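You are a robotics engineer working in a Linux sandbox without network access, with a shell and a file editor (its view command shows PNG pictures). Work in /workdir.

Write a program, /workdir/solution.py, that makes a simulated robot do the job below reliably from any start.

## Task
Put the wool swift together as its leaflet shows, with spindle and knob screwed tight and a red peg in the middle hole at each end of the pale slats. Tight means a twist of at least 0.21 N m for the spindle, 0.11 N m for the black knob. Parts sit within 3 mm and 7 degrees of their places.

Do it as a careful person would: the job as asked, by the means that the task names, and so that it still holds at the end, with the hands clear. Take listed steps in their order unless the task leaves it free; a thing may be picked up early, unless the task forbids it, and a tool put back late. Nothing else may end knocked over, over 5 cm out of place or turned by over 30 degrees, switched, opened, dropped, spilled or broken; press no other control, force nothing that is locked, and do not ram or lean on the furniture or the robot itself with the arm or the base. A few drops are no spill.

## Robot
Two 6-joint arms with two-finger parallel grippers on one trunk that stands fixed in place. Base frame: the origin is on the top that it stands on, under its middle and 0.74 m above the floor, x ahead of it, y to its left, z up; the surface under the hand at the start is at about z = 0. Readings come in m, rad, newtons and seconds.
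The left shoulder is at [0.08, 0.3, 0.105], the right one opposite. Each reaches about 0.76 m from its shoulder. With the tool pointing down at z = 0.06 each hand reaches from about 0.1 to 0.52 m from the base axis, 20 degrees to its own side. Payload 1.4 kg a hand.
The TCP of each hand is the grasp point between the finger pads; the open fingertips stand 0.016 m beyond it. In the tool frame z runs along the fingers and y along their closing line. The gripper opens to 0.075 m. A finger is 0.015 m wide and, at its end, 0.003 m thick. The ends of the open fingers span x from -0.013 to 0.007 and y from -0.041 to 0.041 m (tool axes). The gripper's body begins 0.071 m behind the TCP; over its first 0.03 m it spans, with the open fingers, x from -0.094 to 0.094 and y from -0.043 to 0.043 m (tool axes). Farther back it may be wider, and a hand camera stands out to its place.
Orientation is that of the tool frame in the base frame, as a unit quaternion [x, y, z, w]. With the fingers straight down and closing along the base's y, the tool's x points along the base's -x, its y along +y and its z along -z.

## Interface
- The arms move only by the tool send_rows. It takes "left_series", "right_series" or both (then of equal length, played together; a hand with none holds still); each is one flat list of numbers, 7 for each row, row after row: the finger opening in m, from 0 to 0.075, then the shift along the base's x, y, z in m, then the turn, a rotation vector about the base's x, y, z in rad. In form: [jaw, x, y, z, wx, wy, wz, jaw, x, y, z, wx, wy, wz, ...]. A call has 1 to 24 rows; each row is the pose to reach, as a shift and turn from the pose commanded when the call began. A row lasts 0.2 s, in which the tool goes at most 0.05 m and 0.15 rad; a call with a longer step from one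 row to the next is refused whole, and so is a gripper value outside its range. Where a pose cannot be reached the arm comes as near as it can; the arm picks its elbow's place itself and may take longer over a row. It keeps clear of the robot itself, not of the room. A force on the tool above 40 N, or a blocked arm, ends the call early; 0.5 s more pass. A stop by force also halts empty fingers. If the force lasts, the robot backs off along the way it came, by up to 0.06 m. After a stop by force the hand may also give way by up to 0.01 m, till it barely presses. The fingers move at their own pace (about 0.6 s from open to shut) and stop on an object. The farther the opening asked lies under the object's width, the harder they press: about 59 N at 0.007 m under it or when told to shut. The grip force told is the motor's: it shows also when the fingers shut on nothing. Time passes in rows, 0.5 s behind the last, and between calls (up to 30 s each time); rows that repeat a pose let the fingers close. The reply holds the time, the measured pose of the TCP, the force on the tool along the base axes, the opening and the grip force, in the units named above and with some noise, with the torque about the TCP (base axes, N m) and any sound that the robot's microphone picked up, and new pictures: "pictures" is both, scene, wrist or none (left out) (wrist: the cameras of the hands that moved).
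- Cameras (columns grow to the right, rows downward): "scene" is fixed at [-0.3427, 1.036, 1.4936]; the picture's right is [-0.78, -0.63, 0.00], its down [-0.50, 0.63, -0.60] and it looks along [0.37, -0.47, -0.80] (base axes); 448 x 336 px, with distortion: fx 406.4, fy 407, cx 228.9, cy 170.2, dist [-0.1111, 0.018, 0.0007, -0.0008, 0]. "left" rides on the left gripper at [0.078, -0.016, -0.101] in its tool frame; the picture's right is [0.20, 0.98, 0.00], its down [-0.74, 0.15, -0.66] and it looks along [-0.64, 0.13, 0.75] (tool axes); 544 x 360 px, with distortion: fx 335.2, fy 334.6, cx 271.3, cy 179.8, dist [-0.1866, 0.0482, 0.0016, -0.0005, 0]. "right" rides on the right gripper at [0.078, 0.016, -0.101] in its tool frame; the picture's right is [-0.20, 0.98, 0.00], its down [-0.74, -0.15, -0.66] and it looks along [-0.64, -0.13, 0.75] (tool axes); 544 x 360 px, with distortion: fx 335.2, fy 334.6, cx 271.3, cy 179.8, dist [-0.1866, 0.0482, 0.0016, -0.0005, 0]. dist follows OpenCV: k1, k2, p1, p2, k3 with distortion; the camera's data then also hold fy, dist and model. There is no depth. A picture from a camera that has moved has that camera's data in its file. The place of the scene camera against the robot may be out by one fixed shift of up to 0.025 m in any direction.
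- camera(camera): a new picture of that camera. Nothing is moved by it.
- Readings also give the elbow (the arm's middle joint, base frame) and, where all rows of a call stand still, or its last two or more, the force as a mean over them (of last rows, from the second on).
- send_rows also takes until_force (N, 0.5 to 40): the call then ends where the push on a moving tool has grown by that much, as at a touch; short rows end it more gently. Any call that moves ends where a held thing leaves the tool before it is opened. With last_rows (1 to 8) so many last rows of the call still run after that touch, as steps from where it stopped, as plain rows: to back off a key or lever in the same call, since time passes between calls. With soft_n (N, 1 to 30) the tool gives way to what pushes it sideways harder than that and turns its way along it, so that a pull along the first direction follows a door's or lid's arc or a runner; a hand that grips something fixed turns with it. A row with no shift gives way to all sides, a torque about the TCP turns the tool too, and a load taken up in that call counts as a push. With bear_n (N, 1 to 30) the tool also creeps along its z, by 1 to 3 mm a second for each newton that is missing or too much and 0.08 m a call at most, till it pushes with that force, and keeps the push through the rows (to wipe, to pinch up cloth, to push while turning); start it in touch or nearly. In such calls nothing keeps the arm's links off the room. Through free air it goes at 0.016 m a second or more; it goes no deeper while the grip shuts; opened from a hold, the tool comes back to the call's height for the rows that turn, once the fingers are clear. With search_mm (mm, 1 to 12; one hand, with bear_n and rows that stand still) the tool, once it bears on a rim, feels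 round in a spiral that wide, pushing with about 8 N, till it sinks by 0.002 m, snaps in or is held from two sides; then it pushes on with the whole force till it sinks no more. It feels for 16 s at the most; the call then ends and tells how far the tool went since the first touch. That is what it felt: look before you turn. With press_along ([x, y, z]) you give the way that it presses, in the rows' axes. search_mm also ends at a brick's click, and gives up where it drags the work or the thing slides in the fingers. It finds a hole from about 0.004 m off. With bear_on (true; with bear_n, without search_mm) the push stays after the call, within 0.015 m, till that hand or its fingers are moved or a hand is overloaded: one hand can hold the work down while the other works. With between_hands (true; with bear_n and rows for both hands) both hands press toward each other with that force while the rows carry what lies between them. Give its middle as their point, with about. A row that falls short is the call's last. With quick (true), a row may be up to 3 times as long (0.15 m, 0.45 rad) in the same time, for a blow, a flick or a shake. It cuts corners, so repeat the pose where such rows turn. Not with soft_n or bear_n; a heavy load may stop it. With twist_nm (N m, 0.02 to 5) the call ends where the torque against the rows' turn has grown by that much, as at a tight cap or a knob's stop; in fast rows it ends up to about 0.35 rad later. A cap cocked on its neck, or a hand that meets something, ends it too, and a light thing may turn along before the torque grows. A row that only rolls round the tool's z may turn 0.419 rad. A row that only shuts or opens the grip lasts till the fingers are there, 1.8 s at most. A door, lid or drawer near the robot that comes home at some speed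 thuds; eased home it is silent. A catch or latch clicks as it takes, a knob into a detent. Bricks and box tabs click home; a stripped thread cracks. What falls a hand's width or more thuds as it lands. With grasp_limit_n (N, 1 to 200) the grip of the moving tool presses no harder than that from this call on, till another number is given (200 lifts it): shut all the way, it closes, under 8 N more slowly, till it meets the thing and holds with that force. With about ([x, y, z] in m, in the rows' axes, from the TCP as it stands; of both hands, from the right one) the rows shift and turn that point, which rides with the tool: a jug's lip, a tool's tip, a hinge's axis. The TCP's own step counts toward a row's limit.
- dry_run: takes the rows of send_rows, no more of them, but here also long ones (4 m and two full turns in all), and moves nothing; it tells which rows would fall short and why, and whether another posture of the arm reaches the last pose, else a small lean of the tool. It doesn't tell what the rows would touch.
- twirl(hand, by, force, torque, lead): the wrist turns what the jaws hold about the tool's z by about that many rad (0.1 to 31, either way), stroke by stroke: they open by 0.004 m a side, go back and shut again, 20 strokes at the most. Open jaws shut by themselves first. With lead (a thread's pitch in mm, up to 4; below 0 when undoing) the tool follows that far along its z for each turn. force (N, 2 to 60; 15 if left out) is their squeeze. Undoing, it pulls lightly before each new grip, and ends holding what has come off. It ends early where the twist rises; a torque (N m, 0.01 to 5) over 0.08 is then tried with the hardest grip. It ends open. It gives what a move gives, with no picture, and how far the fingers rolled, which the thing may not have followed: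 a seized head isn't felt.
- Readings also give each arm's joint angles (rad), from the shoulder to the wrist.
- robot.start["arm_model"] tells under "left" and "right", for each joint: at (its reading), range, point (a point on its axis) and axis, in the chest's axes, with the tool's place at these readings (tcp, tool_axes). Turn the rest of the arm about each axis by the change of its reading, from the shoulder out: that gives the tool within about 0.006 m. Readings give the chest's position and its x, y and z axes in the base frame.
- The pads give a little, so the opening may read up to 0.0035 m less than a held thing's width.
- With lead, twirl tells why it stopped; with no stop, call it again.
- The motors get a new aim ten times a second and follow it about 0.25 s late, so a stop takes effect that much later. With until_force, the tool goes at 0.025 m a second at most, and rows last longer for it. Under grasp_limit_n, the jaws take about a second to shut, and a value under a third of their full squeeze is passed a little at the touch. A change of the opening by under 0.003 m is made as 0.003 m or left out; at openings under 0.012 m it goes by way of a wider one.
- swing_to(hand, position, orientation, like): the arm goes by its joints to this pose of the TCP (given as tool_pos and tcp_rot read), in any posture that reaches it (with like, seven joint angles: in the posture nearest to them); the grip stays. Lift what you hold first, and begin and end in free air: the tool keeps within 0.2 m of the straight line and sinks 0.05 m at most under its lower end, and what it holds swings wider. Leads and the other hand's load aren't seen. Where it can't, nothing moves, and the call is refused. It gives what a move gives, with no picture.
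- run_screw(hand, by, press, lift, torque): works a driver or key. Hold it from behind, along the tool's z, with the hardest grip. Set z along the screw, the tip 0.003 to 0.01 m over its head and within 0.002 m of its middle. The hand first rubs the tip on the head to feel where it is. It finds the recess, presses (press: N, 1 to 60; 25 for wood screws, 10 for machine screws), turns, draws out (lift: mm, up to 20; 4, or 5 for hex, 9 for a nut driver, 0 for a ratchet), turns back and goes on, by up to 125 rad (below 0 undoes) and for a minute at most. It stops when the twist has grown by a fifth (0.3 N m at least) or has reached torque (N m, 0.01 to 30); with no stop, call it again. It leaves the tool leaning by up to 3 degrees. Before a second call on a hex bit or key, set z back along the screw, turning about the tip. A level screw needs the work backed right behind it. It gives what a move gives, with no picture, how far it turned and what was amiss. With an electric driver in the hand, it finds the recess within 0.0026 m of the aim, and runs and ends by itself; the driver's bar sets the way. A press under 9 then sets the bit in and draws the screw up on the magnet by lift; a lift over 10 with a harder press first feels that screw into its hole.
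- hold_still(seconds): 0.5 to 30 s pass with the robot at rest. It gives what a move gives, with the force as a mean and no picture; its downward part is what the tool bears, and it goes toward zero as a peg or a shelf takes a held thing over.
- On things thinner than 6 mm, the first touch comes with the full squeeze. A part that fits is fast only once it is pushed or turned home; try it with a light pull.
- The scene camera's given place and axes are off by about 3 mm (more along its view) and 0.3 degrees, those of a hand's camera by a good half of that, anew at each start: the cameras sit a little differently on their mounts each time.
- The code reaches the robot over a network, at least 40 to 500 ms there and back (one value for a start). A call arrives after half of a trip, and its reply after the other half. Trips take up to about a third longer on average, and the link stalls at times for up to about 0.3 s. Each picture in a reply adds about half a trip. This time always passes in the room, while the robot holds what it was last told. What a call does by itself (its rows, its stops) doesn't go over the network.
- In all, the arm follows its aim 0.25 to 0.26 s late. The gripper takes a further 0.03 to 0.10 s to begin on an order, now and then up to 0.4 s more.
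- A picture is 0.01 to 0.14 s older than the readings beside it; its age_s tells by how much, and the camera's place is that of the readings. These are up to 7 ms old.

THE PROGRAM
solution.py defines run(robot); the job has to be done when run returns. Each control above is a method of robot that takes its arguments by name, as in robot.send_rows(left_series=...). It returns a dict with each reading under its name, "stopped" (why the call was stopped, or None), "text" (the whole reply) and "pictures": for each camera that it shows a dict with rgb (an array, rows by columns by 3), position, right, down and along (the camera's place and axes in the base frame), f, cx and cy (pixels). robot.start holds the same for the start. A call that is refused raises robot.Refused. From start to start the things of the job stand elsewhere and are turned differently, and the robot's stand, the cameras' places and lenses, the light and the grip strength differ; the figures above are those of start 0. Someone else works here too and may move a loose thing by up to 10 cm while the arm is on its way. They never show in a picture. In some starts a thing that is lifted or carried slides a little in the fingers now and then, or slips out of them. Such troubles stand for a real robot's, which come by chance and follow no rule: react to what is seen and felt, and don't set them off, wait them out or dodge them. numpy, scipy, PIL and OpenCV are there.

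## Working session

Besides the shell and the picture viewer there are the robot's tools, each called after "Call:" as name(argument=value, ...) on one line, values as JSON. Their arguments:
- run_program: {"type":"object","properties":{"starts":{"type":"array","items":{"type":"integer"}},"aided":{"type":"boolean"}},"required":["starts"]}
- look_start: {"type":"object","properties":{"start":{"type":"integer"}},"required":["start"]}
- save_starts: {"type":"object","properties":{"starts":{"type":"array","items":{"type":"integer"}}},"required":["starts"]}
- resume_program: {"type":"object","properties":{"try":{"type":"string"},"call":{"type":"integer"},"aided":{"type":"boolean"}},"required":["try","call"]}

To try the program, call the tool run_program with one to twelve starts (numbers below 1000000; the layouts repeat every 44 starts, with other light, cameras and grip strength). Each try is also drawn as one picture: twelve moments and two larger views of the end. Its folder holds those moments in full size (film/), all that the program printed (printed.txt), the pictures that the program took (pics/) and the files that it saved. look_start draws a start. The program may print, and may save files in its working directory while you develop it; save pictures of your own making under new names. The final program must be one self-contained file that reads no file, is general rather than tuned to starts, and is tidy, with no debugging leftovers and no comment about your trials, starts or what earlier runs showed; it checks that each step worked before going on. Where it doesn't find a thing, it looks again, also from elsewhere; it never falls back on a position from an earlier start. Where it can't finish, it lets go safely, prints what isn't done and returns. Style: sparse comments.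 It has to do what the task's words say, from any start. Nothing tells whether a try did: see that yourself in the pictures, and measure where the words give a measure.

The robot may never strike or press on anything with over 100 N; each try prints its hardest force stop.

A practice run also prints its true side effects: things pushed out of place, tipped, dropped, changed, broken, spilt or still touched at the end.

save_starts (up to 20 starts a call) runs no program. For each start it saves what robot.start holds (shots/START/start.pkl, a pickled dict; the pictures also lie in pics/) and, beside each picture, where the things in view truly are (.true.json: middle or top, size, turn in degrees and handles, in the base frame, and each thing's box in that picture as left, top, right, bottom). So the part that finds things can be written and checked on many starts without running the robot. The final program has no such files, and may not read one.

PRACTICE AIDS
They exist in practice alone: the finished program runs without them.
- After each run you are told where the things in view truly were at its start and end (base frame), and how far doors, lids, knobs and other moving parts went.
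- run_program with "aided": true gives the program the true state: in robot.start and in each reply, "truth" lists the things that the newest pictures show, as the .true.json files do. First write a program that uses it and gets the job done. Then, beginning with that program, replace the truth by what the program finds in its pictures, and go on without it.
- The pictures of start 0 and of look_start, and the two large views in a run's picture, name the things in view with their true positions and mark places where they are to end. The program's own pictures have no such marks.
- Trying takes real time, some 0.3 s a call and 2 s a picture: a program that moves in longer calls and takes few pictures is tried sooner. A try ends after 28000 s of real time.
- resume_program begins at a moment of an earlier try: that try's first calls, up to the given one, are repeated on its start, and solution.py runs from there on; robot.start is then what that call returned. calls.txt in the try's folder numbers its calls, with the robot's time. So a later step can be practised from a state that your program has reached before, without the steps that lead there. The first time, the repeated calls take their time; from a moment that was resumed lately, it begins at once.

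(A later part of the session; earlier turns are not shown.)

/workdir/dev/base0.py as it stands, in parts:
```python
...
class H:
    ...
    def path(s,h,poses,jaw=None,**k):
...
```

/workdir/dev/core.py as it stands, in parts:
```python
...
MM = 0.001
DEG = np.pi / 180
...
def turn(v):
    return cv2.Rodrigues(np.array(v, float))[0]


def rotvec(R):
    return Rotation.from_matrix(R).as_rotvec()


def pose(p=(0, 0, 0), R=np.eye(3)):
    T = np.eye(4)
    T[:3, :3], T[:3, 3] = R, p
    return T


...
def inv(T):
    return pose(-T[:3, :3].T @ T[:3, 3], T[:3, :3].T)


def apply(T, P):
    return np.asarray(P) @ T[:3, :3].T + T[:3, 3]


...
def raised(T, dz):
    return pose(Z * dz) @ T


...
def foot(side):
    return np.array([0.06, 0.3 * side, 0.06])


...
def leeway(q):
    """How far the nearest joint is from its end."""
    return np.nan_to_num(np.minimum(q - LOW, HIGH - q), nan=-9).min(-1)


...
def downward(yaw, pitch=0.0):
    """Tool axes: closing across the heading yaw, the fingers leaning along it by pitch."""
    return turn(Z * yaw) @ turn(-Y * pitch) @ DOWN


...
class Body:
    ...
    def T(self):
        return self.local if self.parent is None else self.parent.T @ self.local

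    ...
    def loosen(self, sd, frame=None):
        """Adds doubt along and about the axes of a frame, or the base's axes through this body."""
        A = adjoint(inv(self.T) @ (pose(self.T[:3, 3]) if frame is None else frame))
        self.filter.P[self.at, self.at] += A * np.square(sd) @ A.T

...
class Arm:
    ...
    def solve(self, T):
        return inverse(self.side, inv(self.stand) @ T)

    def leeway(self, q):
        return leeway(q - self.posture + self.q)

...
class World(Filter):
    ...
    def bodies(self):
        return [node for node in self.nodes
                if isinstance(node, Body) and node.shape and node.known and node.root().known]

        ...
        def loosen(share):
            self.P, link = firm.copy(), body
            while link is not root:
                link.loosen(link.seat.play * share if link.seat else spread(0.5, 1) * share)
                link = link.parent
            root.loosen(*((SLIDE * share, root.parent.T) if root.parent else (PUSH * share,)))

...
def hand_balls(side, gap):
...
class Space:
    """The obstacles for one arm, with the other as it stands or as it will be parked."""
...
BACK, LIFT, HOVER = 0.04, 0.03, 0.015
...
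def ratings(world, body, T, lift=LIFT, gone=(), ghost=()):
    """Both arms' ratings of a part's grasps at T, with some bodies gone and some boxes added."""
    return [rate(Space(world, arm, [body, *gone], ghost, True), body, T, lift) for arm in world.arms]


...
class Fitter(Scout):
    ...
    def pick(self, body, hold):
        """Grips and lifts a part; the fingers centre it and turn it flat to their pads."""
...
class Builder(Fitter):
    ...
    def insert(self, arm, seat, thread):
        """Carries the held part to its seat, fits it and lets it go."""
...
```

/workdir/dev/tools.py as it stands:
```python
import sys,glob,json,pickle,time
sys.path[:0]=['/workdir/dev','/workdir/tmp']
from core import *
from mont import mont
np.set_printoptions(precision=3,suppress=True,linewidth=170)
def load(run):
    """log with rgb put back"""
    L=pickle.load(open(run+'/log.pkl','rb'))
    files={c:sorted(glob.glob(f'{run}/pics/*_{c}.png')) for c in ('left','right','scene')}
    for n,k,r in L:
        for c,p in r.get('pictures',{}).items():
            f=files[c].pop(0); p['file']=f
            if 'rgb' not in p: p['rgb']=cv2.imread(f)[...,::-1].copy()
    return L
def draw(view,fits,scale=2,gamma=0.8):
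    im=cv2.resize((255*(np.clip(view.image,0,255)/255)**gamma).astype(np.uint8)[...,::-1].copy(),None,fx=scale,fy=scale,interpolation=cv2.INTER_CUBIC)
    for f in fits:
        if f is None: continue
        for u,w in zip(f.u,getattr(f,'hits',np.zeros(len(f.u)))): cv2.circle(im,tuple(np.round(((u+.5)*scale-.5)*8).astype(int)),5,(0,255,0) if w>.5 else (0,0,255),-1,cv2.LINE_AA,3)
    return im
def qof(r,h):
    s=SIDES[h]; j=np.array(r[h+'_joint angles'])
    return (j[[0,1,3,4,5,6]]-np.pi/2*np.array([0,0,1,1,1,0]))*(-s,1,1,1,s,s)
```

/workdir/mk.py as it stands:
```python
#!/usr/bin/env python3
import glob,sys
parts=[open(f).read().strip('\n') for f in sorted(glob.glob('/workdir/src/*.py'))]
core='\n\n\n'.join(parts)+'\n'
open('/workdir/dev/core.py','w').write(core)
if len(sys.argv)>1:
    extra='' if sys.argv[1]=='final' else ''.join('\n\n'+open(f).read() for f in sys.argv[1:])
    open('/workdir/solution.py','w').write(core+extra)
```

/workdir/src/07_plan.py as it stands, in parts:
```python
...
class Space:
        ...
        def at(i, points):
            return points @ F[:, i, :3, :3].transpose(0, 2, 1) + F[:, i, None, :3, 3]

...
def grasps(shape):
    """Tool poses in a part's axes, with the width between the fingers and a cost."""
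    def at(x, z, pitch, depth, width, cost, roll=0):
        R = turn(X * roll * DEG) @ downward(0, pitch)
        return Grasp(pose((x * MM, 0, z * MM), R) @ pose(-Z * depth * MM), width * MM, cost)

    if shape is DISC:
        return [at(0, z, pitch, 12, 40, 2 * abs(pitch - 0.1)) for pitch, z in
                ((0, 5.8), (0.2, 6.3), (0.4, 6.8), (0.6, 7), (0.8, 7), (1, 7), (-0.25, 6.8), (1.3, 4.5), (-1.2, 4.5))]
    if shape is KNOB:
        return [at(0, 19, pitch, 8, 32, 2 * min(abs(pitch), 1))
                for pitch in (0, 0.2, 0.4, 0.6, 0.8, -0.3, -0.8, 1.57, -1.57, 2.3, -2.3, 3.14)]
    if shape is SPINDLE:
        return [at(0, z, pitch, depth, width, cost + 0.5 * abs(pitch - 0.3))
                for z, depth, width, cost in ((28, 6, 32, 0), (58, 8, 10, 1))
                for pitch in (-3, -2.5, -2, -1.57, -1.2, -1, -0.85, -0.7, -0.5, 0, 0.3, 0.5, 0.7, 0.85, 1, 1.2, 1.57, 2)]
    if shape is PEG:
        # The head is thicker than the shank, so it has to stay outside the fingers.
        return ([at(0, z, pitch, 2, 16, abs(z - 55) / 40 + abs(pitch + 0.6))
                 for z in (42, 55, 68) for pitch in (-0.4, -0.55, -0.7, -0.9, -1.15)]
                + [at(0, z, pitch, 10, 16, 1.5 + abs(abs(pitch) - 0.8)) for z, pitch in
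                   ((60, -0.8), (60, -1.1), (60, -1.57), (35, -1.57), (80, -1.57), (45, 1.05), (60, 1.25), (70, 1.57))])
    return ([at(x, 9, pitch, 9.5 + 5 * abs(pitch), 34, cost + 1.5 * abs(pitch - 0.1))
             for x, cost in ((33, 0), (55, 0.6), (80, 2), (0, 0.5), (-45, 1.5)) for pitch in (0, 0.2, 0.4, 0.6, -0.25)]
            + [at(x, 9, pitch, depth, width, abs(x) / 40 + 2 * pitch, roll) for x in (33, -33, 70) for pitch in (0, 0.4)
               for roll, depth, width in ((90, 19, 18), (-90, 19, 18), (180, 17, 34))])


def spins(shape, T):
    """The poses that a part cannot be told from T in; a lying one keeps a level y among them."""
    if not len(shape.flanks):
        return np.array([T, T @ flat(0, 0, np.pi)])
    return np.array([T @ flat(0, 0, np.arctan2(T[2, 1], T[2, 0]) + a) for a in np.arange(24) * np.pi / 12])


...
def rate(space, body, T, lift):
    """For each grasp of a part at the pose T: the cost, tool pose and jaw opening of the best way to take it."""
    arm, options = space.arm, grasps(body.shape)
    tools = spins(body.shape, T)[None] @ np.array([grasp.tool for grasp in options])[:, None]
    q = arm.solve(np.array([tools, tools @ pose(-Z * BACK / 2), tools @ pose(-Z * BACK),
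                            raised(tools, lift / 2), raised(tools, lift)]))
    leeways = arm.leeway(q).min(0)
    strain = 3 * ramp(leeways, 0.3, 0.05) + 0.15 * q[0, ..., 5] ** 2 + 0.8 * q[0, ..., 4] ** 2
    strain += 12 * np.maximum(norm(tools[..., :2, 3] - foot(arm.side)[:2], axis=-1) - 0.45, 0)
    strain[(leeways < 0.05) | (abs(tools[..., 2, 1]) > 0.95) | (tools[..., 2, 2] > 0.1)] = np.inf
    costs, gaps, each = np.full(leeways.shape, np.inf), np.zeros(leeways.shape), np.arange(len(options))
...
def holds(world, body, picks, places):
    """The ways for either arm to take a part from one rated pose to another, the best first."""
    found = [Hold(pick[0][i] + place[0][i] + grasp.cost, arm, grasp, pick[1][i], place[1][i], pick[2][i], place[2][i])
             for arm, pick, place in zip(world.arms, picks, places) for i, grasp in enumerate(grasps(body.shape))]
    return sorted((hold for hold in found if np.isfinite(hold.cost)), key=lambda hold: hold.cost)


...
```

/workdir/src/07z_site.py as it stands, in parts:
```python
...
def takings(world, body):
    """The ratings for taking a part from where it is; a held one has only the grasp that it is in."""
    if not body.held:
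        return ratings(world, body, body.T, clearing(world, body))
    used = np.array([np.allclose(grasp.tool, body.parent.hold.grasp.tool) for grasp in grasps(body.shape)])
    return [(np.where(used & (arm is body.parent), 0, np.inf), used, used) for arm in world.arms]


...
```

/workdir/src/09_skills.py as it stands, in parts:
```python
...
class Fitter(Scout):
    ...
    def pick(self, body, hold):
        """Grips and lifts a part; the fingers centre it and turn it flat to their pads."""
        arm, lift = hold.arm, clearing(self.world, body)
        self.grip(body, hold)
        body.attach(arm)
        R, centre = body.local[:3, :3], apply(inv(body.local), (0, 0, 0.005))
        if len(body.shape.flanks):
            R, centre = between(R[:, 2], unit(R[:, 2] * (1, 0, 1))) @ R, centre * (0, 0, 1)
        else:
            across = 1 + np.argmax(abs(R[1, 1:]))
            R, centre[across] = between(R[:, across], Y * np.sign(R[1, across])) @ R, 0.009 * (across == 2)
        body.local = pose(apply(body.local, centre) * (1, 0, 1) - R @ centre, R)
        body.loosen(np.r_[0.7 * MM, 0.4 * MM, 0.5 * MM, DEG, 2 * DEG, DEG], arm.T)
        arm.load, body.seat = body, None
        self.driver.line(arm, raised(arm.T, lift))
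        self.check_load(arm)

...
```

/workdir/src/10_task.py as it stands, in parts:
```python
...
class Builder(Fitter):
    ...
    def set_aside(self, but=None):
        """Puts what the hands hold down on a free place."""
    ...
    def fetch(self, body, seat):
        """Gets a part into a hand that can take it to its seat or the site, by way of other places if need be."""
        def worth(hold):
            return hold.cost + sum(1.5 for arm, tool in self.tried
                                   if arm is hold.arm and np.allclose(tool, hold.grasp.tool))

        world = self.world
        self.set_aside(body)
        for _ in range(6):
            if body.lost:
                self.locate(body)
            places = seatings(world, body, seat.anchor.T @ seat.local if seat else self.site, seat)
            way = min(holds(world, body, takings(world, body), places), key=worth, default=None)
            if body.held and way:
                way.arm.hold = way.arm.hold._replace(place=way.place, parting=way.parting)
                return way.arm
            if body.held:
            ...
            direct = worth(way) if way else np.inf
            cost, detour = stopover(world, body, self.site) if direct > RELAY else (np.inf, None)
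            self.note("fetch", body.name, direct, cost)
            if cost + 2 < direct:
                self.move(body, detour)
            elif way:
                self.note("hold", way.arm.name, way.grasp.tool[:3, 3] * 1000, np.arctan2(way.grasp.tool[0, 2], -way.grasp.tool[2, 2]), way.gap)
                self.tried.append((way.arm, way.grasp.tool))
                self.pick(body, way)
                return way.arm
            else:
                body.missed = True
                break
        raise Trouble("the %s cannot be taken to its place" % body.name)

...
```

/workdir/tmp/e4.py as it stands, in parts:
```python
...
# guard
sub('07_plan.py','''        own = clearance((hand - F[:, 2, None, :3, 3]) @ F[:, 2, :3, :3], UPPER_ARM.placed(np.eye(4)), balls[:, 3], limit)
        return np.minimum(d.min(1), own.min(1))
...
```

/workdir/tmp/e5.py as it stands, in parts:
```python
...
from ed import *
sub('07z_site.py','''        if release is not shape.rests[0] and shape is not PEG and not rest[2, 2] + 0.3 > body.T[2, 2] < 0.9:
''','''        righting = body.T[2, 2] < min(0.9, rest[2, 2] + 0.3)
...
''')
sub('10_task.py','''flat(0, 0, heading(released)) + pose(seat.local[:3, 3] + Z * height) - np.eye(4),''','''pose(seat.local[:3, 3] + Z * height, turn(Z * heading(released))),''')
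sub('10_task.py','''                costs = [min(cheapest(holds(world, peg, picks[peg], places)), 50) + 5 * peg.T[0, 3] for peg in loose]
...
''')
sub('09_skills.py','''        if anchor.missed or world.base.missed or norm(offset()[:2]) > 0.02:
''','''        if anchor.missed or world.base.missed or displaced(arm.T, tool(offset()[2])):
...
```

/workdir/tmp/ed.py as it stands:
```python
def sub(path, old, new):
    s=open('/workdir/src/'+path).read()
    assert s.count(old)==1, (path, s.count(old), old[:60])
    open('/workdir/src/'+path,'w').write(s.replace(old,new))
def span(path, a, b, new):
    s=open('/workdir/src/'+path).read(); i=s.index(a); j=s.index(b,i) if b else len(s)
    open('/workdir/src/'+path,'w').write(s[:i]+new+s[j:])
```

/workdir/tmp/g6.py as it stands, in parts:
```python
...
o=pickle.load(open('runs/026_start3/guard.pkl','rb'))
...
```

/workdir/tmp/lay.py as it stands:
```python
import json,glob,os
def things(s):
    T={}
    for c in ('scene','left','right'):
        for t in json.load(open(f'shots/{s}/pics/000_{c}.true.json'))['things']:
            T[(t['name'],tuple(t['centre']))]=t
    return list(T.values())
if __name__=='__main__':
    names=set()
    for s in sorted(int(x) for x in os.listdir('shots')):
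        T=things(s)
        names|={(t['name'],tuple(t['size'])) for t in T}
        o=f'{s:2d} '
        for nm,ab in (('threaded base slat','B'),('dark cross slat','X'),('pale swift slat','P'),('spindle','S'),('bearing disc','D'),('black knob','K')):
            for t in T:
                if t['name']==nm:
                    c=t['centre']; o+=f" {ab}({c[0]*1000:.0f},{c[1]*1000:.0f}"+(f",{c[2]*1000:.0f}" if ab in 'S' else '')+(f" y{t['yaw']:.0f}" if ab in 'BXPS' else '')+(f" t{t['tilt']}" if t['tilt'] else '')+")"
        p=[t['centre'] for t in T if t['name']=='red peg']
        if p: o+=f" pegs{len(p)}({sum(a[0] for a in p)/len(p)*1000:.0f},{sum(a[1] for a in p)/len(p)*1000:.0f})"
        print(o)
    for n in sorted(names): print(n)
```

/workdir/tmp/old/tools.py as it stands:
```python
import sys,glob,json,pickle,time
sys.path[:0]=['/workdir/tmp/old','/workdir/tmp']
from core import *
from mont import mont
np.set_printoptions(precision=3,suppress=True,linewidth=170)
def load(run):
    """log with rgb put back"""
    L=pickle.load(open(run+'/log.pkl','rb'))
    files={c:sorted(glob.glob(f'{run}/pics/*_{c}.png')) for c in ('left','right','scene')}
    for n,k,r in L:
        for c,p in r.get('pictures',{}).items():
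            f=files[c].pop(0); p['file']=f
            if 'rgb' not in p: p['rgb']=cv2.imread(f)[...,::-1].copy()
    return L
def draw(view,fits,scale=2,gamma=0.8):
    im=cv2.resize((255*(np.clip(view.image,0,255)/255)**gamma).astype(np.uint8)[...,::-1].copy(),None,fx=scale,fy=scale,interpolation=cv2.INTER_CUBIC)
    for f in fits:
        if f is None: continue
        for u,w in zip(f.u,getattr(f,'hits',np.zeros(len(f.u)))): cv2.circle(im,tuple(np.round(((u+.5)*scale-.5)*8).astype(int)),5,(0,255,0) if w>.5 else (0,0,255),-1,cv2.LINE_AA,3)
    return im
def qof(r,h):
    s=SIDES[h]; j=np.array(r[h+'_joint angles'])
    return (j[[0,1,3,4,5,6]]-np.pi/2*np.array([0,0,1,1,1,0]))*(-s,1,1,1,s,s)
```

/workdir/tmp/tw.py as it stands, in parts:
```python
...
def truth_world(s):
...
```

```bash
cd /workdir && export OMP_NUM_THREADS=1 && cat dev/g3.py; cat runs/026_start3/dbg.txt | cut -c1-260 | head -80; cat tmp/tw.py; grep -n "TROUBLE\|  <" runs/025_start8/dbg.txt | cut -c1-330 | head -8
```

```text
def main(robot):
    world = World(robot.start); rng = np.random.default_rng(2); out = []
    stand = STAND.placed(np.eye(4))
    def room(side, q):
        b = hand_balls(side, 0.075)
        return clearance(apply(forward(side, q), b[:, :3]), stand, b[:, 3]).min()
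    while len(out) < 420:
        arm = world.arms[len(out) % 2]; side = arm.side
        centre = [foot(side), foot(side), foot(side), np.zeros(3), foot(-side)][rng.integers(5)] * (1, 1, 0)
        a = rng.uniform(-2, 2); way = np.array([np.cos(a), np.sin(a), 0])
        R = downward(rng.uniform(-np.pi, np.pi), rng.uniform(-0.9, 1.2)); z = rng.choice([rng.uniform(0.015, 0.06), rng.uniform(0.02, 0.25)])
        Ts = np.array([pose(centre + way * r + Z * z, R) for r in np.arange(0.3, 0.03, -0.004)])
        q = inverse(side, Ts); ok = leeway(q) > 0.05
        if ok.sum() < 20: continue
        d = np.array([room(side, x) if k else np.nan for x, k in zip(q, ok)])
        i = np.flatnonzero(d < 0.058)
        if not len(i): continue
        i = i[0]; Q = q[i:i + 19]
        if len(Q) < 19 or not ok[i:i + 19].all() or d[i] < 0.05 or lowest(Ts[i:i + 1], hand_balls(side, 0.075))[0] < 0: continue
        far = Q[0] + (0, 0, -0.3, 0, 0, 0)
        Q = np.vstack([np.linspace(arm.q, far, 5)[1:], Q[:1], Q])
        s = forward(side, arm.q)
        series = {arm.name + '_series': [float(v) for T in forward(side, Q) for v in (0.075, *(T - s)[:3, 3], *rotvec(T[:3, :3] @ s[:3, :3].T))]}
        try: r = robot.robot.dry_run(**series)
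        except robot.Refused as e: r = {'text': 'REFUSED ' + str(e)}
        out.append((side, Q, r['text']))
    pickle.dump(out, open('guard.pkl', 'wb'))
  0     0 real 273 cpu 24
import sys; sys.path.insert(0,'/workdir/dev')
from tools import *
import os; os.chdir('/workdir')
from lay import things
def truth_world(s):
    w=World(pickle.load(open(f'shots/{s}/start.pkl','rb'))); T=things(s); w.trace=[]
    for a in w.arms: a.q=rest_posture(a); a.shift(0)
    by=lambda n:[t for t in T if t['name']==n]
    F=lambda t,z=0:flat(*t['centre'][:2],t['yaw']*DEG,z); sd=spread(1,1)
    for t in by('threaded base slat'): w.base.reset(None,F(t),sd)
    for t in by('dark cross slat'): w.cross.reset(None,F(t),sd)
    for t in by('pale swift slat'): (w.upper if t['tilt']>90 else w.lower).reset(None,F(t),sd)
    for t,b in zip(by('bearing disc'),w.discs): b.reset(None,F(t),sd)
    for t in by('black knob'): w.knob.reset(None,F(t),sd)
    P=by('red peg'); c=np.mean([t['centre'] for t in P],0); yaw=(P[0]['yaw']-90)*DEG
    w.block.reset(None,flat(c[0],c[1],yaw)@flat(-0.03,0),sd)
    for p,h in zip(w.pegs,BLOCK_PEGS): p.reset(w.block,h,sd)
    for t in by('spindle'):
        if t['tilt']>45: w.spindle.reset(None,F(t)@flat(0,0,np.pi/2)@flat(-0.016,0)@SPINDLE.rests[0],sd)
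        else: w.spindle.reset(w.block,BLOCK_SPINDLE,sd)
    L=by('wool swift leaflet')
    x,y=(L[0]['centre'][:2] if L else (0.64,c[1]+0.28))
    w.leaflet.reset(None,flat(x-0.097,y)@LEAFLET.rests[0],sd)
    w.heights=np.zeros(TABLE[::2,::2].shape[:2])
    for t in T:
        if 'reel' in t['name'] or 'column' in t['name']: w.heights[norm(TABLE[::2,::2,:2]-t['centre'][:2],axis=2)<0.022]=t['size'][2]+0.01
    w.tidy(); return w
def sketch(w,site,size=330):
    im=np.full((size*82//156,size,3),255,np.uint8); k=size/1.56
    px=lambda P:np.round(np.c_[(0.84-P[:,1])*k,(0.76-P[:,0])*k]*8).astype(np.int32)
    def poly(shape,T,col,fill=True):
        for b in shape.boxes:
            if b[6]>0 and abs(T[2,2])>0.9: cv2.circle(im,tuple(px(apply(T,b[None,:3]))[0]),int(b[3]*k*8),col,-1,cv2.LINE_AA,3); continue
            h=cv2.convexHull(px(apply(T,b[:3]+b[3:6]*np.array(list(itertools.product((-1,1),repeat=3))))))
            cv2.fillConvexPoly(im,h,col,cv2.LINE_AA,3) if fill else cv2.polylines(im,[h],True,col,1,cv2.LINE_AA,3)
    C={'dark':(30,60,110),'pale':(120,200,230),'white':(200,200,200),'black':(0,0,0),'red':(0,0,255)}
    poly(STAND,np.eye(4),(150,150,150))
    for p in TABLE[::2,::2][w.heights>0]: cv2.circle(im,tuple(px(p[None])[0]),8,(0,200,0),-1,8,3)
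    for b in [w.block]+[b for b in w.bodies() if b is not w.block]: poly(b.shape,b.T,C[b.shape.colour],b is not w.base)
    if site is not None:
        for b,T in laid_out(w,site).items():
            if not len(b.shape.flanks): poly(b.shape,T,(255,0,0) if b.shape.colour=='dark' else (255,0,255),False)
    return im
def report(w,site):
    poses,order,gone,ghost,o=laid_out(w,site),leaflet_order(w),[],[],[]
    for b,T in poses.items():
        pl=ratings(w,b,T,HOVER+(order[b].depth if b in order else LIFT),gone,ghost)
        H=sorted([h for c in (w.pegs if b.shape is PEG else [b]) if c.known for h in holds(w,b,ratings(w,c,c.T,LIFT,gone,ghost),pl)],key=lambda h:h.cost)
        o.append(b.name[:2]+(f'{H[0].arm.name[0]}{H[0].cost:.1f}' if H else '?' if not b.known else '--' if np.isfinite(min(r[0].min() for r in pl)) else 'XX'))
        ghost,gone=ghost+b.shape.placed(T),gone+[b]*(b.shape is not PEG)
    return ' '.join(o)
if __name__=='__main__':
    ims=[]; S=[int(a) for a in sys.argv[1:]] or [s for s in range(44) if s!=23]
    for s in S:
        w=truth_world(s); t=time.time(); site=choose_site(w); t=time.time()-t
        way=[b.name[:3] for b,v in in_the_way(w,np.array([(*site[:2,3],heading(site))])).items() if v[0]]
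        print(s,f'{t:.0f}s n{len(w.trace)} ({site[0,3]*1000:.0f},{site[1,3]*1000:.0f},{heading(site)/DEG:.0f}) {min(c for _,_,c in w.trace):.0f}',report(w,site),way,flush=True)
        ims.append(sketch(w,site))
    cv2.imwrite(f'tmp/site{S[0]}.png',mont(ims,4,labels=[str(s) for s in S]))
132:124   221 TROUBLE the spindle cannot be taken to its place
199:228   463   < send_rows stopped in row 4 (left hand): the torque grew by the amount asked; the commanded pose is now the measured one stopped in row 4 (left hand): the torque grew by the amount asked; the commanded pose is now the measured one
313:341   640 TROUBLE the upper pale slat is not where it was
348:375   694 TROUBLE the upper pale slat does not sit right
418:440   802   < send_rows None right hand out of reach, approached as far as the arm can: row 10 (row 10: the arm would meet the robot's body; short by 0.014 m and 0.052 rad)
419:440   802 TROUBLE a pose was out of reach
422:442   805   < send_rows None right hand out of reach, approached as far as the arm can: row 2 (row 2: the arm would meet the robot's body; short by 0.007 m and 0.035 rad)
423:442   805 TROUBLE a pose was out of reach
```

```bash
cd /workdir && export OMP_NUM_THREADS=1 && cat > tmp/k1.py <<'E'
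import sys; sys.path.insert(0,'tmp')
from tw import *
import core
np.set_printoptions(precision=2,suppress=True,linewidth=200)
for s in (7,8,14,17,18,29,31,34,37,42):
    w=truth_world(s); k=w.knob
    if not k.known: print(s,'unknown'); continue
    r=ratings(w,k,k.T); print(s,k.T[:2,3]*1000,norm(k.T[:2,3]-foot(-1)[:2])*1000,'L',r[0][0][:7],'R',r[1][0][:7])
    gone=[b for b in w.bodies() if b not in (k,w.block,*w.pegs,w.leaflet)]
    r=ratings(w,k,k.T,LIFT,gone); print('   gone','L',r[0][0][:7],'R',r[1][0][:7])
E
python3 tmp/k1.py; sed -n 405,430p runs/025_start8/dbg.txt | cut -c1-250; ls tmp/*.py | tr '\n' ' '
```

```text
7 [ 158. -224.] 124.01612798341996 L [ inf  inf  inf  inf 1.43  inf  inf] R [0.06 2.28 3.44  inf  inf 0.12  inf]
   gone L [ inf  inf  inf  inf 1.43  inf  inf] R [0.06 2.28 3.44  inf  inf 0.12  inf]
8 [ 162. -286.] 102.95630140987001 L [inf inf inf inf inf inf inf] R [inf inf inf inf inf inf inf]
   gone L [inf inf inf inf inf inf inf] R [inf inf inf inf inf inf inf]
14 [ 170. -299.] 110.00454536063499 L [inf inf inf inf inf inf inf] R [0.06  inf  inf  inf  inf 0.22  inf]
   gone L [inf inf inf inf inf inf inf] R [0.06  inf  inf  inf  inf 0.22  inf]
17 [  19. -455.] 160.33090781256124 L [inf inf inf inf inf inf inf] R [0.01 0.07 2.67  inf  inf 0.06  inf]
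   gone L [inf inf inf inf inf inf inf] R [0.01 0.07 2.67  inf  inf 0.06  inf]
18 [ 185. -303.] 125.03599481749245 L [inf inf inf inf inf inf inf] R [0.07 1.87 2.93  inf  inf 0.11  inf]
   gone L [inf inf inf inf inf inf inf] R [0.07 1.87 2.93  inf  inf 0.11  inf]
29 [  23. -172.] 133.24038426843418 L [inf inf inf inf inf inf inf] R [inf inf inf inf inf inf inf]
   gone L [inf inf inf inf inf inf inf] R [inf inf inf inf inf inf inf]
31 [ 165. -361.] 121.43310915891104 L [inf inf inf inf inf inf inf] R [0.09 4.29 6.    inf  inf 0.16  inf]
   gone L [inf inf inf inf inf inf inf] R [0.09 4.29 6.    inf  inf 0.16  inf]
34 [ 132. -190.] 131.46862743635833 L [ inf  inf  inf  inf 0.74  inf  inf] R [0.04 0.06  inf  inf  inf 0.1   inf]
   gone L [ inf  inf  inf  inf 0.74  inf  inf] R [0.04 0.06  inf  inf  inf 0.1   inf]
37 [ 160. -232.] 120.92973166264778 L [ inf  inf  inf  inf 1.53  inf  inf] R [0.05 4.58 6.23  inf  inf 0.17  inf]
   gone L [ inf  inf  inf  inf 1.53  inf  inf] R [0.05 4.58 6.23  inf  inf 0.17  inf]
42 [ 122. -190.] 126.26955294131676 L [inf inf inf inf 0.9 inf inf] R [0.04 0.07  inf  inf  inf 0.11  inf]
   gone L [inf inf inf inf 0.9 inf inf] R [0.04 0.07  inf  inf  inf 0.11  inf]
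431   785 sink [0.03 0.34 3.77] [ 0.8 -0.5  2. ]
432   787 sink [-0.06  0.03  0.52] [0.  0.8 5.2]
433   787 v130 r 
433   787 seen right [0.33 0.27 0.82] [0.36 0.79 0.43]
434   787 v131 l 
434   787 seen left [0.67 0.58 0.59] [0.16 0.3  0.21]
437   791 v132 l dis:86,0.99,1.0,17
437   791 placed disc [ 1.36 -0.41 -0.74] 0.06 2.1769
437   791 DONE disc
437   791 bas[197,106,0] kno[160,-285,0] peg[365,-148,9] peg[394,-95,9] peg[414,-176,9] peg[444,-124,9] blo[379,-121,-1] lea[511,170,0]
437   791 CHECKPOINT 437 437
437   791 fetch knob 5.7427 5.142
437   791 hold right [ 2.36  0.   26.64] -0.3 0.052
440   802   < send_rows None right hand out of reach, approached as far as the arm can: row 10 (row 10: the arm would meet the robot's body; short by 0.014 m and 0.052 rad)
440   802 TROUBLE a pose was out of reach
441   803 fetch knob 6.9573 5.1601
441   803 hold right [ 2.36  0.   26.64] -0.3 0.052
442   805   < send_rows None right hand out of reach, approached as far as the arm can: row 2 (row 2: the arm would meet the robot's body; short by 0.007 m and 0.035 rad)
442   805 TROUBLE a pose was out of reach
445   809 fetch knob 8.467 5.174
446   813   < send_rows None right hand out of reach, approached as far as the arm can: row 10 (row 10: the arm would meet the robot's body; short by 0.016 m and 0.035 rad)
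446   813 TROUBLE a pose was out of reach
447   814 fetch knob 8.4579 5.1231
448   817   < send_rows None right hand out of reach, approached as far as the arm can: row 1 (row 1: the arm would meet the robot's body; short by 0.014 m and 0.07 rad)
448   817 TROUBLE a pose was out of reach
449   818 fetch knob 8.4585 5.1295
tmp/ba.py tmp/c1.py tmp/c2.py tmp/cal1.py tmp/ck.py tmp/cov.py tmp/crop.py tmp/d1.py tmp/d2.py tmp/dims.py tmp/e1.py tmp/e2.py tmp/e3.py tmp/e4.py tmp/e5.py tmp/ed.py tmp/errmod.py tmp/f1.py tmp/f2.py tmp/f3.py tmp/g2.py tmp/g4.py tmp/g5.py tmp/g6.py tmp/k1.py tmp/kin0.py tmp/lay.py tmp/mock.py tmp/mont.py tmp/ms.py tmp/p1.py tmp/ph.py tmp/ph2.py tmp/ph3.py tmp/ph4.py tmp/ph5.py tmp/ph6.py tmp/q1.py tmp/q2.py tmp/q3.py tmp/q4.py tmp/q5.py tmp/q6.py tmp/q7.py tmp/q8.py tmp/r1.py tmp/r2.py tmp/s1.py tmp/s2.py tmp/s3.py tmp/s4.py tmp/s5.py tmp/s6.py tmp/sc.py tmp/stiff.py tmp/sv.py tmp/sv2.py tmp/sv3.py tmp/tw.py 
```

```bash
cd /workdir && export OMP_NUM_THREADS=1 && cat > tmp/k2.py <<'E'
import sys; sys.path.insert(0,'tmp')
from tw import *
np.set_printoptions(precision=2,suppress=True,linewidth=200)
for s in (8,29):
    w=truth_world(s); k=w.knob
    for arm in w.arms:
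        sp=Space(w,arm,[k],parked=True); out=[]
        for yaw,pitch,roll in itertools.product(np.arange(48)*np.pi/24,np.arange(-1.2,1.3,0.1),(0,-0.15,0.15,-0.3,0.3)):
            T=pose(k.T[:3,3]+Z*0.019,turn(Z*yaw)@turn(X*roll)@downward(0,pitch))@pose(-Z*0.008)
            out.append((yaw,pitch,roll,T))
        tools=np.array([o[3] for o in out])
        q=arm.solve(np.array([tools,tools@pose(-Z*BACK/2),tools@pose(-Z*BACK),raised(tools,0.015),raised(tools,0.03)]))
        lee=arm.leeway(q).min(0); i=np.flatnonzero(lee>0.03)
        if not len(i): print(s,arm.name,'none'); continue
        b=hand_balls(arm.side,0.043)
        room=sp.room(q[:,i].reshape(-1,6),b,True,-0.004,0.02).reshape(5,-1).min(0)
        for roll in (0,0.15,0.3):
            j=[n for n in np.argsort(-room) if abs(out[i[n]][2])==roll][:5]
            print(s,arm.name,roll,' | '.join(f'y{out[i[n]][0]/DEG:.0f} p{out[i[n]][1]:.1f} lee{lee[i[n]]:.2f} room{room[n]*1000:.1f}' for n in j))
E
python3 tmp/k2.py; cat tmp/g6.py | head -50
```

```text
8 left 0 y38 p-0.8 lee0.17 room-6.8 | y225 p1.0 lee0.62 room-7.6 | y232 p1.0 lee0.70 room-12.1 | y240 p1.0 lee0.80 room-16.6 | y38 p-0.9 lee0.15 room-17.2
8 left 0.15 y38 p-0.7 lee0.18 room-1.2 | y232 p1.0 lee0.63 room-5.3 | y218 p1.0 lee0.60 room-7.0 | y240 p1.0 lee0.72 room-7.9 | y225 p1.0 lee0.67 room-9.4
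8 left 0.3 y240 p1.0 lee0.63 room0.3 | y232 p1.0 lee0.40 room0.3 | y248 p1.0 lee0.72 room-1.2 | y255 p1.0 lee0.83 room-2.9 | y262 p1.0 lee0.95 room-4.7
8 right 0 y38 p-0.7 lee0.12 room1.6 | y30 p-0.7 lee0.11 room1.3 | y45 p-0.7 lee0.13 room0.0 | y322 p0.0 lee0.31 room-0.5 | y90 p-0.7 lee0.22 room-0.6
8 right 0.15 y68 p-0.5 lee0.20 room9.9 | y68 p-0.6 lee0.17 room9.3 | y60 p-0.6 lee0.16 room9.3 | y75 p-0.4 lee0.22 room9.3 | y75 p-0.5 lee0.21 room9.2
8 right 0.3 y82 p0.0 lee0.20 room8.6 | y338 p0.0 lee0.26 room8.6 | y68 p0.0 lee0.22 room8.6 | y75 p0.0 lee0.21 room8.6 | y330 p0.0 lee0.25 room8.6
29 left 0 y232 p1.0 lee0.86 room-4.6 | y240 p1.0 lee0.84 room-4.6 | y240 p0.9 lee0.95 room-5.2 | y232 p0.9 lee0.93 room-5.8 | y225 p1.0 lee0.75 room-6.1
29 left 0.15 y240 p1.0 lee0.88 room-2.4 | y240 p0.9 lee0.93 room-5.8 | y225 p0.9 lee0.93 room-6.0 | y232 p1.0 lee0.76 room-6.1 | y225 p1.0 lee0.83 room-7.0
29 left 0.3 y240 p1.0 lee0.77 room-4.6 | y218 p0.9 lee0.90 room-6.7 | y210 p0.9 lee0.79 room-7.2 | y210 p0.8 lee0.91 room-7.4 | y22 p-0.4 lee0.21 room-7.5
29 right 0 y75 p-0.1 lee0.35 room2.7 | y142 p-0.3 lee0.28 room1.9 | y142 p-0.4 lee0.24 room1.5 | y142 p-0.5 lee0.19 room1.2 | y142 p-0.6 lee0.14 room0.9
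29 right 0.15 y82 p0.0 lee0.35 room5.5 | y135 p-0.5 lee0.20 room4.1 | y90 p-0.1 lee0.33 room4.1 | y135 p-0.4 lee0.25 room4.1 | y75 p0.0 lee0.34 room2.4
29 right 0.3 y90 p0.0 lee0.32 room8.6 | y98 p-0.1 lee0.30 room8.2 | y82 p0.0 lee0.31 room6.8 | y90 p-0.1 lee0.29 room4.6 | y90 p0.1 lee0.35 room4.5
import sys; sys.path.insert(0,'dev')
from core import *
import pickle,re,collections
from scipy.optimize import least_squares
np.set_printoptions(precision=1, suppress=True, linewidth=170)
o=pickle.load(open('runs/026_start3/guard.pkl','rb'))
S=[];free=[]
for side,Q,t in o:
    m=re.search(r'\(row (\d+): ([^;]*);',t)
    k=int(m.group(1))-1 if m else 24
    if k<5: continue
    b=hand_balls(side,0.075)
    def P(k): 
        p=apply(forward(side,Q[k]),b[:,:3]); p[:,1]=p[:,1]*side-0.3; p[:,0]-=0.06; return p
    if norm(P(min(k,23))[:,:2],axis=1).min()>0.16: continue
    if m and 'body' in m.group(2): S.append(((P(k)+P(k-1))/2,Q[k]*(side,1,1,1,side,side)))
    else: free.append((P(k-1),Q[k-1]*(side,1,1,1,side,side)))
PS=np.array([s[0] for s in S]); QS=np.array([s[1] for s in S]); r=b[:,3]
grp=np.digitize(-b[:,2],[0.005,0.03,0.07,0.09]); grp[-5]=4; grp[-4]=5; grp[-3:]=6
def boxd(P,c,h,rr):
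    d=abs(P-c)-h
    return norm(np.maximum(d,0),axis=-1)+np.minimum(d.max(-1),0)-rr
def DD(x,P,Q):
    x=x/1000
    a=boxd(P,np.array([x[0],0,0]),x[1:4],0.02)
    c=boxd(P,np.array([x[4],0,0]),np.array([x[5],x[6],x[7]]),x[8])
    return np.stack([a,c],1)-r-np.r_[0,x[9:15]][grp]
f=lambda x:DD(x,PS,QS).min((1,2))*1000
res=least_squares(lambda x:np.r_[f(x),0.1*x[9:]],[0,17,86,43,3,5,5,90,50,0,0,0,0,0,0],loss='soft_l1',f_scale=2,diff_step=1e-2,x_scale=5); x=res.x
print(x); e=f(x); print(np.percentile(e,[0,2,10,50,90,98,100]))
D=DD(x,PS,QS).reshape(len(PS),-1); i,j=np.unravel_index(D.argmin(1),(2,len(r)))
for a in range(2):
    for g in range(7):
        w=e[(i==a)&(grp[j]==g)]
        if len(w): print(a,g,len(w),np.percentile(w,[0,10,50,90,100]))
for k in np.argsort(-e)[:12]: print(round(e[k],1),i[k],b[j[k]]*1000,PS[k,j[k]]*1000,QS[k]*10)
```

```bash
cd /workdir && export OMP_NUM_THREADS=1 && cat > tmp/e6.py <<'E'
import sys; sys.path.insert(0,'tmp')
from ed import *
sub('07_plan.py','''        return [at(0, 19, pitch, 8, 32, 2 * min(abs(pitch), 1))
                for pitch in (0, 0.2, 0.4, 0.6, 0.8, -0.3, -0.8, 1.57, -1.57, 2.3, -2.3, 3.14)]
''','''        return ([at(0, 19, pitch, 8, 32, 2 * min(abs(pitch), 1))
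                 for pitch in (0, 0.2, 0.4, 0.6, 0.8, -0.3, -0.55, -0.8, 1.57, -1.57, 2.3, -2.3, 3.14)]
                + [at(0, 19, pitch, 8, 33, 2.5 + abs(pitch), roll) for pitch in (0, -0.3, 0.3) for roll in (-12, 12)])
''')
sub('09_skills.py','''        body.local = pose(apply(body.local, centre) * (1, 0, 1) - R @ centre, R)
        body.loosen(np.r_[0.7 * MM, 0.4 * MM, 0.5 * MM, DEG, 2 * DEG, DEG], arm.T)
''','''        slant = abs(rotvec(R @ body.local[:3, :3].T)[0])
        body.local = pose(apply(body.local, centre) * (1, 0, 1) - R @ centre, R)
        body.loosen(np.r_[0.7 * MM, 0.4 * MM, 0.5 * MM, max(DEG, 0.7 * slant), 2 * DEG, DEG], arm.T @ pose(Z * 0.005))
''')
E
python3 tmp/e6.py; ./mk.py; (V=1 timeout 560 python3 tmp/mock.py 8 2>&1 | grep -A1 "fetch knob\|ok\|FAIL"  > tmp/o1.txt  & V=1 timeout 560 python3 tmp/mock.py 29 2>&1 | grep -A1 "fetch knob\|ok\|FAIL" > tmp/o2.txt; wait); cat tmp/o1.txt tmp/o2.txt; grep -n "TROUBLE\|search" runs/025_start22/dbg.txt | cut -c1-200 | head -50; cat tmp/ck.py
```

```text
   fetch knob 4.279382336228152 inf
   hold right [ 0.     1.663 26.825] 0.0 0.053000000000000005
--
   fetch knob 0.4017008458711024 inf
   hold left [-1.589  0.    26.841] 0.2 0.052000000000000005
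--
8 ok 50s rows 2774 pics 135 ['9strokes', 'T:the right hand cannot reach that far', '13strokes', 'noview']
   fetch knob 4.165756804426299 inf
   hold right [ 0.     1.663 26.825] 0.0 0.053000000000000005
--
   fetch knob 0.4005176308737411 inf
   hold left [-1.589  0.    26.841] 0.2 0.052000000000000005
--
29 ok 66s rows 3060 pics 141 ['relay disc', 'relay spindle', '9strokes', 'noview', 'T:the right hand cannot reach that far', '13strokes', 'noview']
15: 25    65 search disc True [ 751.66 -334.41   20.  ] [ 0.  1. -0.] [np.float64(1.1)]
18: 27    72 search disc False [ 768.49 -280.8    20.  ] [ 0.  1. -0.] []
21: 29    77 search disc True [ 562.22 -204.38   39.74] [-0.6  0.8 -0.1] [np.float64(1.3), np.float64(1.3)]
24: 31    85 search disc True [ 609.65 -207.11   99.57] [-0.01  1.   -0.1 ] [np.float64(0.6)]
108:105   237 TROUBLE the cross slat does not sit right
227:217   452 TROUBLE the spindle is not to be seen in its place
230:220   457 search spindle False [260.04  65.03   7.55] [ 0.01 -0.02  1.  ] []
233:222   462 search spindle True [ 356.44 -732.21   16.  ] [-1. -0.  0.] [np.float64(1.7)]
236:226   481 search spindle False [ 356.44 -732.21   16.  ] [-1. -0.  0.] []
239:230   493 search spindle False [ 356.44 -732.21   16.  ] [-1. -0.  0.] []
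242:235   514 search spindle False [ 356.44 -732.21   16.  ] [-1. -0.  0.] []
245:240   535 search spindle False [ 356.44 -732.21   16.  ] [-1. -0.  0.] []
248:245   556 search spindle False [ 356.44 -732.21   16.  ] [-1. -0.  0.] []
251:250   578 search spindle False [ 356.44 -732.21   16.  ] [-1. -0.  0.] []
254:252   585 search spindle False [ 356.44 -732.21   16.  ] [-1. -0.  0.] []
257:256   597 search spindle False [ 356.44 -732.21   16.  ] [-1. -0.  0.] []
260:261   613 search spindle False [ 356.44 -732.21   16.  ] [-1. -0.  0.] []
263:265   628 search spindle False [ 356.44 -732.21   16.  ] [-1. -0.  0.] []
268:269   644 search spindle False [ 356.44 -732.21   16.  ] [-1. -0.  0.] []
271:273   660 search spindle False [ 356.44 -732.21   16.  ] [-1. -0.  0.] []
274:276   669 search spindle False [ 356.44 -732.21   16.  ] [-1. -0.  0.] []
277:278   674 search spindle False [ 356.44 -732.21   16.  ] [-1. -0.  0.] []
280:281   682 search spindle False [ 356.44 -732.21   16.  ] [-1. -0.  0.] []
283:283   685 search spindle False [ 356.44 -732.21   16.  ] [-1. -0.  0.] []
284:283   685 TROUBLE the spindle is nowhere to be seen
287:286   690 search spindle False [ 356.44 -732.21   16.  ] [-1. -0.  0.] []
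290:288   694 search spindle False [ 356.44 -732.21   16.  ] [-1. -0.  0.] []
293:290   700 search spindle False [ 356.44 -732.21   16.  ] [-1. -0.  0.] []
296:292   703 search spindle False [ 356.44 -732.21   16.  ] [-1. -0.  0.] []
299:294   706 search spindle False [ 356.44 -732.21   16.  ] [-1. -0.  0.] []
302:296   711 search spindle False [ 356.44 -732.21   16.  ] [-1. -0.  0.] []
305:300   725 search spindle False [ 356.44 -732.21   16.  ] [-1. -0.  0.] []
308:305   742 search spindle False [ 356.44 -732.21   16.  ] [-1. -0.  0.] []
311:310   759 search spindle False [ 356.44 -732.21   16.  ] [-1. -0.  0.] []
314:312   764 search spindle False [ 356.44 -732.21   16.  ] [-1. -0.  0.] []
317:316   779 search spindle False [ 356.44 -732.21   16.  ] [-1. -0.  0.] []
320:320   795 search spindle False [ 356.44 -732.21   16.  ] [-1. -0.  0.] []
323:324   814 search spindle False [ 356.44 -732.21   16.  ] [-1. -0.  0.] []
328:328   831 search spindle False [ 356.44 -732.21   16.  ] [-1. -0.  0.] []
333:332   845 search spindle False [ 356.44 -732.21   16.  ] [-1. -0.  0.] []
336:336   859 search spindle False [ 356.44 -732.21   16.  ] [-1. -0.  0.] []
339:338   864 search spindle False [ 356.44 -732.21   16.  ] [-1. -0.  0.] []
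340:338   864 TROUBLE the spindle is nowhere to be seen
343:342   872 search spindle False [ 356.44 -732.21   16.  ] [-1. -0.  0.] []
346:344   875 search spindle False [ 356.44 -732.21   16.  ] [-1. -0.  0.] []
349:346   881 search spindle False [ 356.44 -732.21   16.  ] [-1. -0.  0.] []
352:348   885 search spindle False [ 356.44 -732.21   16.  ] [-1. -0.  0.] []
355:350   888 search spindle False [ 356.44 -732.21   16.  ] [-1. -0.  0.] []
358:352   893 search spindle False [ 356.44 -732.21   16.  ] [-1. -0.  0.] []
361:356   907 search spindle False [ 356.44 -732.21   16.  ] [-1. -0.  0.] []
import sys; sys.path.insert(0,'/workdir/dev')
from tools import *
import core,gzip
SHAPES={k:v for k,v in vars(core).items() if isinstance(v,Shape)}
class U(pickle.Unpickler):
    def persistent_load(s,p): return {'shape':SHAPES,'class':vars(core),'robot':{'':None},'none':{'':None}}[p[0]][p[1]]
    def find_class(s,m,n): return getattr(core,n) if m=='<run_path>' else super().find_class(m,n)
def ck(run,n=None):
    fs=sorted(glob.glob(run+'/ck_*.pkl'),key=lambda f:int(f.split('ck_')[1][:-4]))
    return U(open(fs[-1] if n is None else f'{run}/ck_{n}.pkl','rb')).load()[1]
def wl(run,n):
    name,pic,w=U(gzip.open(f'{run}/w{n:04d}.gz')).load()
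    pic['rgb']=cv2.imdecode(pic['rgb'],1); w.reply=None
    arm=next(a for a in w.arms if a.name==name)
    return w,w.develop(arm,pic)
if __name__=='__main__':
    np.set_printoptions(precision=0,suppress=True,linewidth=220,formatter={'float':lambda x:f'{x:4.0f}'})
    E=[];S=[]
    print(Arm.SPREAD[:36]*1000)
    for run in ['025_start%d'%s for s in (3,5,8,12,13,32)]+['023_start1','023_start21','023_start8']:
        w=ck('runs/'+run).world
        for a in w.arms:
            E.append(a.errors[:36]*1000); S.append(np.sqrt(np.diag(w.P)[a.at][:36])*1000); print(E[-1],run[4:],a.name[0])
    print('mean'); print(np.mean(E,0)); print('rms');print(np.sqrt(np.mean(np.square(E),0))); print('sd');print(np.mean(S,0))
```

```bash
cd /workdir && export OMP_NUM_THREADS=1 && cat > tmp/e7.py <<'E'
import sys; sys.path.insert(0,'tmp')
from ed import *
sub('07_plan.py','''def spins(shape, T):''','''def grasps_of(body):
    """The grasps of a part, and last the one that it is held in."""
    return grasps(body.shape) + ([body.parent.hold.grasp._replace(tool=inv(body.local))] if body.held else [])


def spins(shape, T):''')
sub('07_plan.py','arm, options = space.arm, grasps(body.shape)','arm, options = space.arm, grasps_of(body)')
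sub('07_plan.py','enumerate(grasps(body.shape))]','enumerate(grasps_of(body))]')
sub('07z_site.py','''    used = np.array([np.allclose(grasp.tool, body.parent.hold.grasp.tool) for grasp in grasps(body.shape)])
''','''    used = np.r_[np.zeros(len(grasps(body.shape)), bool), True]
''')
sub('10_task.py','''                self.pick(body, way)
                return way.arm
''','''                self.pick(body, way)
''')
sub('10_task.py','''        self.set_aside(body)
        for _ in range(6):''','''        self.set_aside(body)
        for _ in range(9):''')
E
python3 tmp/e7.py; ./mk.py; (V=1 timeout 560 python3 tmp/mock.py 8 2>&1 | grep -A1 "fetch knob\|ok\|FAIL"  > tmp/o1.txt  & V=1 timeout 560 python3 tmp/mock.py 29 2>&1 | grep -A1 "fetch knob\|ok\|FAIL" > tmp/o2.txt; wait); cat tmp/o1.txt tmp/o2.txt; sed -n 150,232p runs/025_start22/dbg.txt | cut -c1-170 | grep -v "align\|sink" | tail -45; cat vw; cat tmp/d2.py
```

```text
   fetch knob 4.279382336228152 inf
   hold right [ 0.     1.663 26.825] 0.0 0.053000000000000005
   fetch knob 0.4039169987854706 inf
   hold left [-1.589  0.    26.841] 0.2 0.052000000000000005
--
8 ok 55s rows 2777 pics 135 ['9strokes', '13strokes', 'noview']
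   fetch knob 4.165756804426299 inf
   hold right [ 0.     1.663 26.825] 0.0 0.053000000000000005
   fetch knob 0.4017363500999748 inf
   hold left [-1.589  0.    26.841] 0.2 0.052000000000000005
--
29 ok 78s rows 3027 pics 141 ['relay disc', 'relay spindle', '9strokes', 'noview', '13strokes', 'noview']
169   363 v53 r !upp:102,0.74,0.3,5 !bas:99,0.33,0.0,4
169   363 followed base slat [255.15  59.76   1.48]
169   363 v54 r !upp:102,0.71,0.3,5 bas:83,0.99,0.5,27
171   372 watch left 1.4384 [-0.14 -0.88 -0.44] 0.2973
173   373 v55 l bas:263,0.56,0.5,22 !cro:259,0.24,0.5,0 !blo:109,0.61,0.3,1 !dis:42,0.71,0.0,9 !dis:52,0.53,1.0,0 !spi:108,0.28,0.3,1
173   373 seen left [-2.07 -0.29 21.09] [1.6  1.33 0.82]
174   373 v56 r Mlow:218,0.95,0.8,17
174   373 seen right [-2.95 -0.98 21.32] [1.38 0.46 0.32]
177   379 v57 l bas:279,0.55,0.5,0 !cro:258,0.22,0.5,1 !blo:105,0.50,0.3,0 !dis:58,0.17,0.0,0 !Mspi:73,0.80,0.9,56
177   379 seen left [ 0.43  0.33 19.73] [3.19 1.26 3.08]
178   379 v58 r !upp:102,0.65,0.3,1
178   379 seen right [-0.14 -0.37 19.6 ] [1.53 0.42 0.31]
180   384 entry [ 2.24  1.61 16.5 ] [-1.4 -3.3  2.2]
182   391 wiggle [ 0.72  1.46 11.55] [ 0.3  2.6 -0.7]
184   398 wiggle [-0.01  0.76 11.2 ] [ 0.3  2.4 -1.5]
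186   399 v59 l !bas:289,0.52,0.5,0 !cro:250,0.25,0.5,2 !blo:107,0.55,0.3,0 !dis:59,0.19,0.0,0 !spi:105,0.31,0.4,5
186   399 seen left [ 2.    2.49 16.53] [2.38 2.11 1.  ]
187   399 v60 r upp:121,0.99,0.5,22 Mlow:170,1.00,0.9,17 !bas:97,0.57,0.2,13
187   399 seen right [-1.64  3.1  16.31] [1.96 0.55 0.34]
189   402 v61 l !bas:292,0.54,0.5,2 !cro:253,0.27,0.5,8 !blo:106,0.42,0.4,0 !dis:72,0.13,0.0,0 Mspi:94,0.86,0.9,50
189   402 seen left [-6.41 -2.67  1.01] [2.31 1.36 0.92]
190   402 v62 r !upp:98,0.62,0.3,2 !bas:84,0.50,0.0,6 !spi:79,0.20,0.4,2
190   402 seen right [-7.86 -6.61 -0.39] [2.15 0.98 0.8 ]
198   418 v63 l !bas:290,0.54,0.5,5 !cro:251,0.32,0.4,13 !blo:108,0.45,0.4,0 !dis:65,0.28,0.0,1
198   418 seen left [ 3.05  3.72 23.36] [1.98 1.   0.61]
199   418 v64 r !spi:80,0.20,0.4,0
199   418 seen right [ 2.68  2.81 23.5 ] [1.78 0.9  0.57]
203   428 entry [ 0.14  0.36 10.04] [-1.1 -1.4  0.7]
205   429 v65 l bas:284,0.59,0.5,7 !cro:231,0.28,0.4,0 !blo:108,0.45,0.4,0 !dis:83,0.14,0.0,0
205   429 seen left [-0.41  0.62  4.47] [1.21 1.1  0.67]
206   429 v66 r low:105,0.87,0.7,19 !bas:92,0.57,0.1,3 !spi:78,0.23,0.5,3
206   429 seen right [-0.24  0.61  4.5 ] [1.13 0.99 0.6 ]
209   434 v67 r Mupp:58,0.94,1.0,14 !spi:72,0.36,0.0,0
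212   444 watch left 1.0852 [-0.11 -0.78 -0.61] 0.2391
213   444 v68 l bas:231,0.86,0.6,17 cro:156,0.81,0.6,15 Mblo:150,0.85,0.9,2 !spi:113,0.29,0.9,1 Mdis:99,0.82,0.8,5 Mkno:86,0.90,0.9,27
214   448 watch left 1.1353 [ 0.62 -0.49 -0.61] 0.241
215   448 v69 l Mcro:211,0.81,0.8,3 Mblo:178,0.74,0.7,4 peg:116,0.86,0.9,16 !spi:115,0.23,0.8,1 kno:46,0.68,0.9,1
216   452 watch left 1.1337 [ 0.6   0.26 -0.75] 0.2433
217   452 v70 l cro:298,0.86,0.9,39 Mlow:279,0.87,0.9,3 upp:250,0.73,0.8,11 !spi:115,0.26,0.9,0
217   452 TROUBLE the spindle is not to be seen in its place
219   457 watch left 4.089 [ 0.61 -0.24 -0.76] 0.3362
220   457 v71 l low:321,0.76,1.0,19 cro:306,0.87,0.8,32 dis:110,0.81,0.7,27 Mblo:47,0.90,1.0,1
220   457 search spindle False [260.04  65.03   7.55] [ 0.01 -0.02  1.  ] []
221   462 watch left 4.1784 [ 0.1  -0.78 -0.61] 0.3409
222   462 v72 l !bas:295,0.33,0.5,3 cro:261,0.58,0.4,29 !blo:132,0.37,0.4,0 !dis:112,0.17,0.2,0 !kno:84,0.18,0.0,3
#!/usr/bin/env python3
# vw run cols scale n...
import sys,glob; sys.path.insert(0,'/workdir/tmp')
import cv2; from mont import mont
d=sorted(glob.glob(f'/workdir/runs/{sys.argv[1]}*'))[-1]; s=float(sys.argv[3])
cv2.imwrite('/workdir/tmp/a.png',mont([cv2.resize(cv2.imread(f'{d}/v{int(n):03d}.jpg'),None,fx=s/2,fy=s/2,interpolation=cv2.INTER_AREA) for n in sys.argv[4:]],int(sys.argv[2]),labels=sys.argv[4:]))
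from d1 import *
for s in sys.argv[1:]:
    w,V=survey(f'runs/010_start{s}',int(s),False)
    for b in (w.upper,w.cross,w.spindle,w.knob,w.discs[0]):
        if not b.known: continue
        T=b.T; vs=sorted(V,key=lambda v:norm(v.pixels(apply(inv(v.T),T[:3,3]))-v.c))[:2]
        w.read(vs[0].reply); o=overturned(w,vs[0],b); fl=w.flip
        b.known=False; t=time.time(); find(w,[b],vs,T[:2,3],9,True)
        print(b.name,b.known,(b.T-T)[:3,3]*1000,b.T[2,2].round(2),f'{time.time()-t:.1f}s',[(round(float(v[0]),1),round(float(v[1][2,2]),1),int(v[1][2,3]*1000)) for v in w.verdicts[:7]],np.array(fl))
        b.reset(None,T,spread(1,1))
    T=propped(w,UPPER,w.block.T@flat(-0.06,0.08,1.57)); print(T[:3,3]*1000,T[2,:3])
    T=propped(w,DISC,w.block.T@flat(-0.06,0.02,1.57)); print(T[:3,3]*1000,T[2,:3])
```

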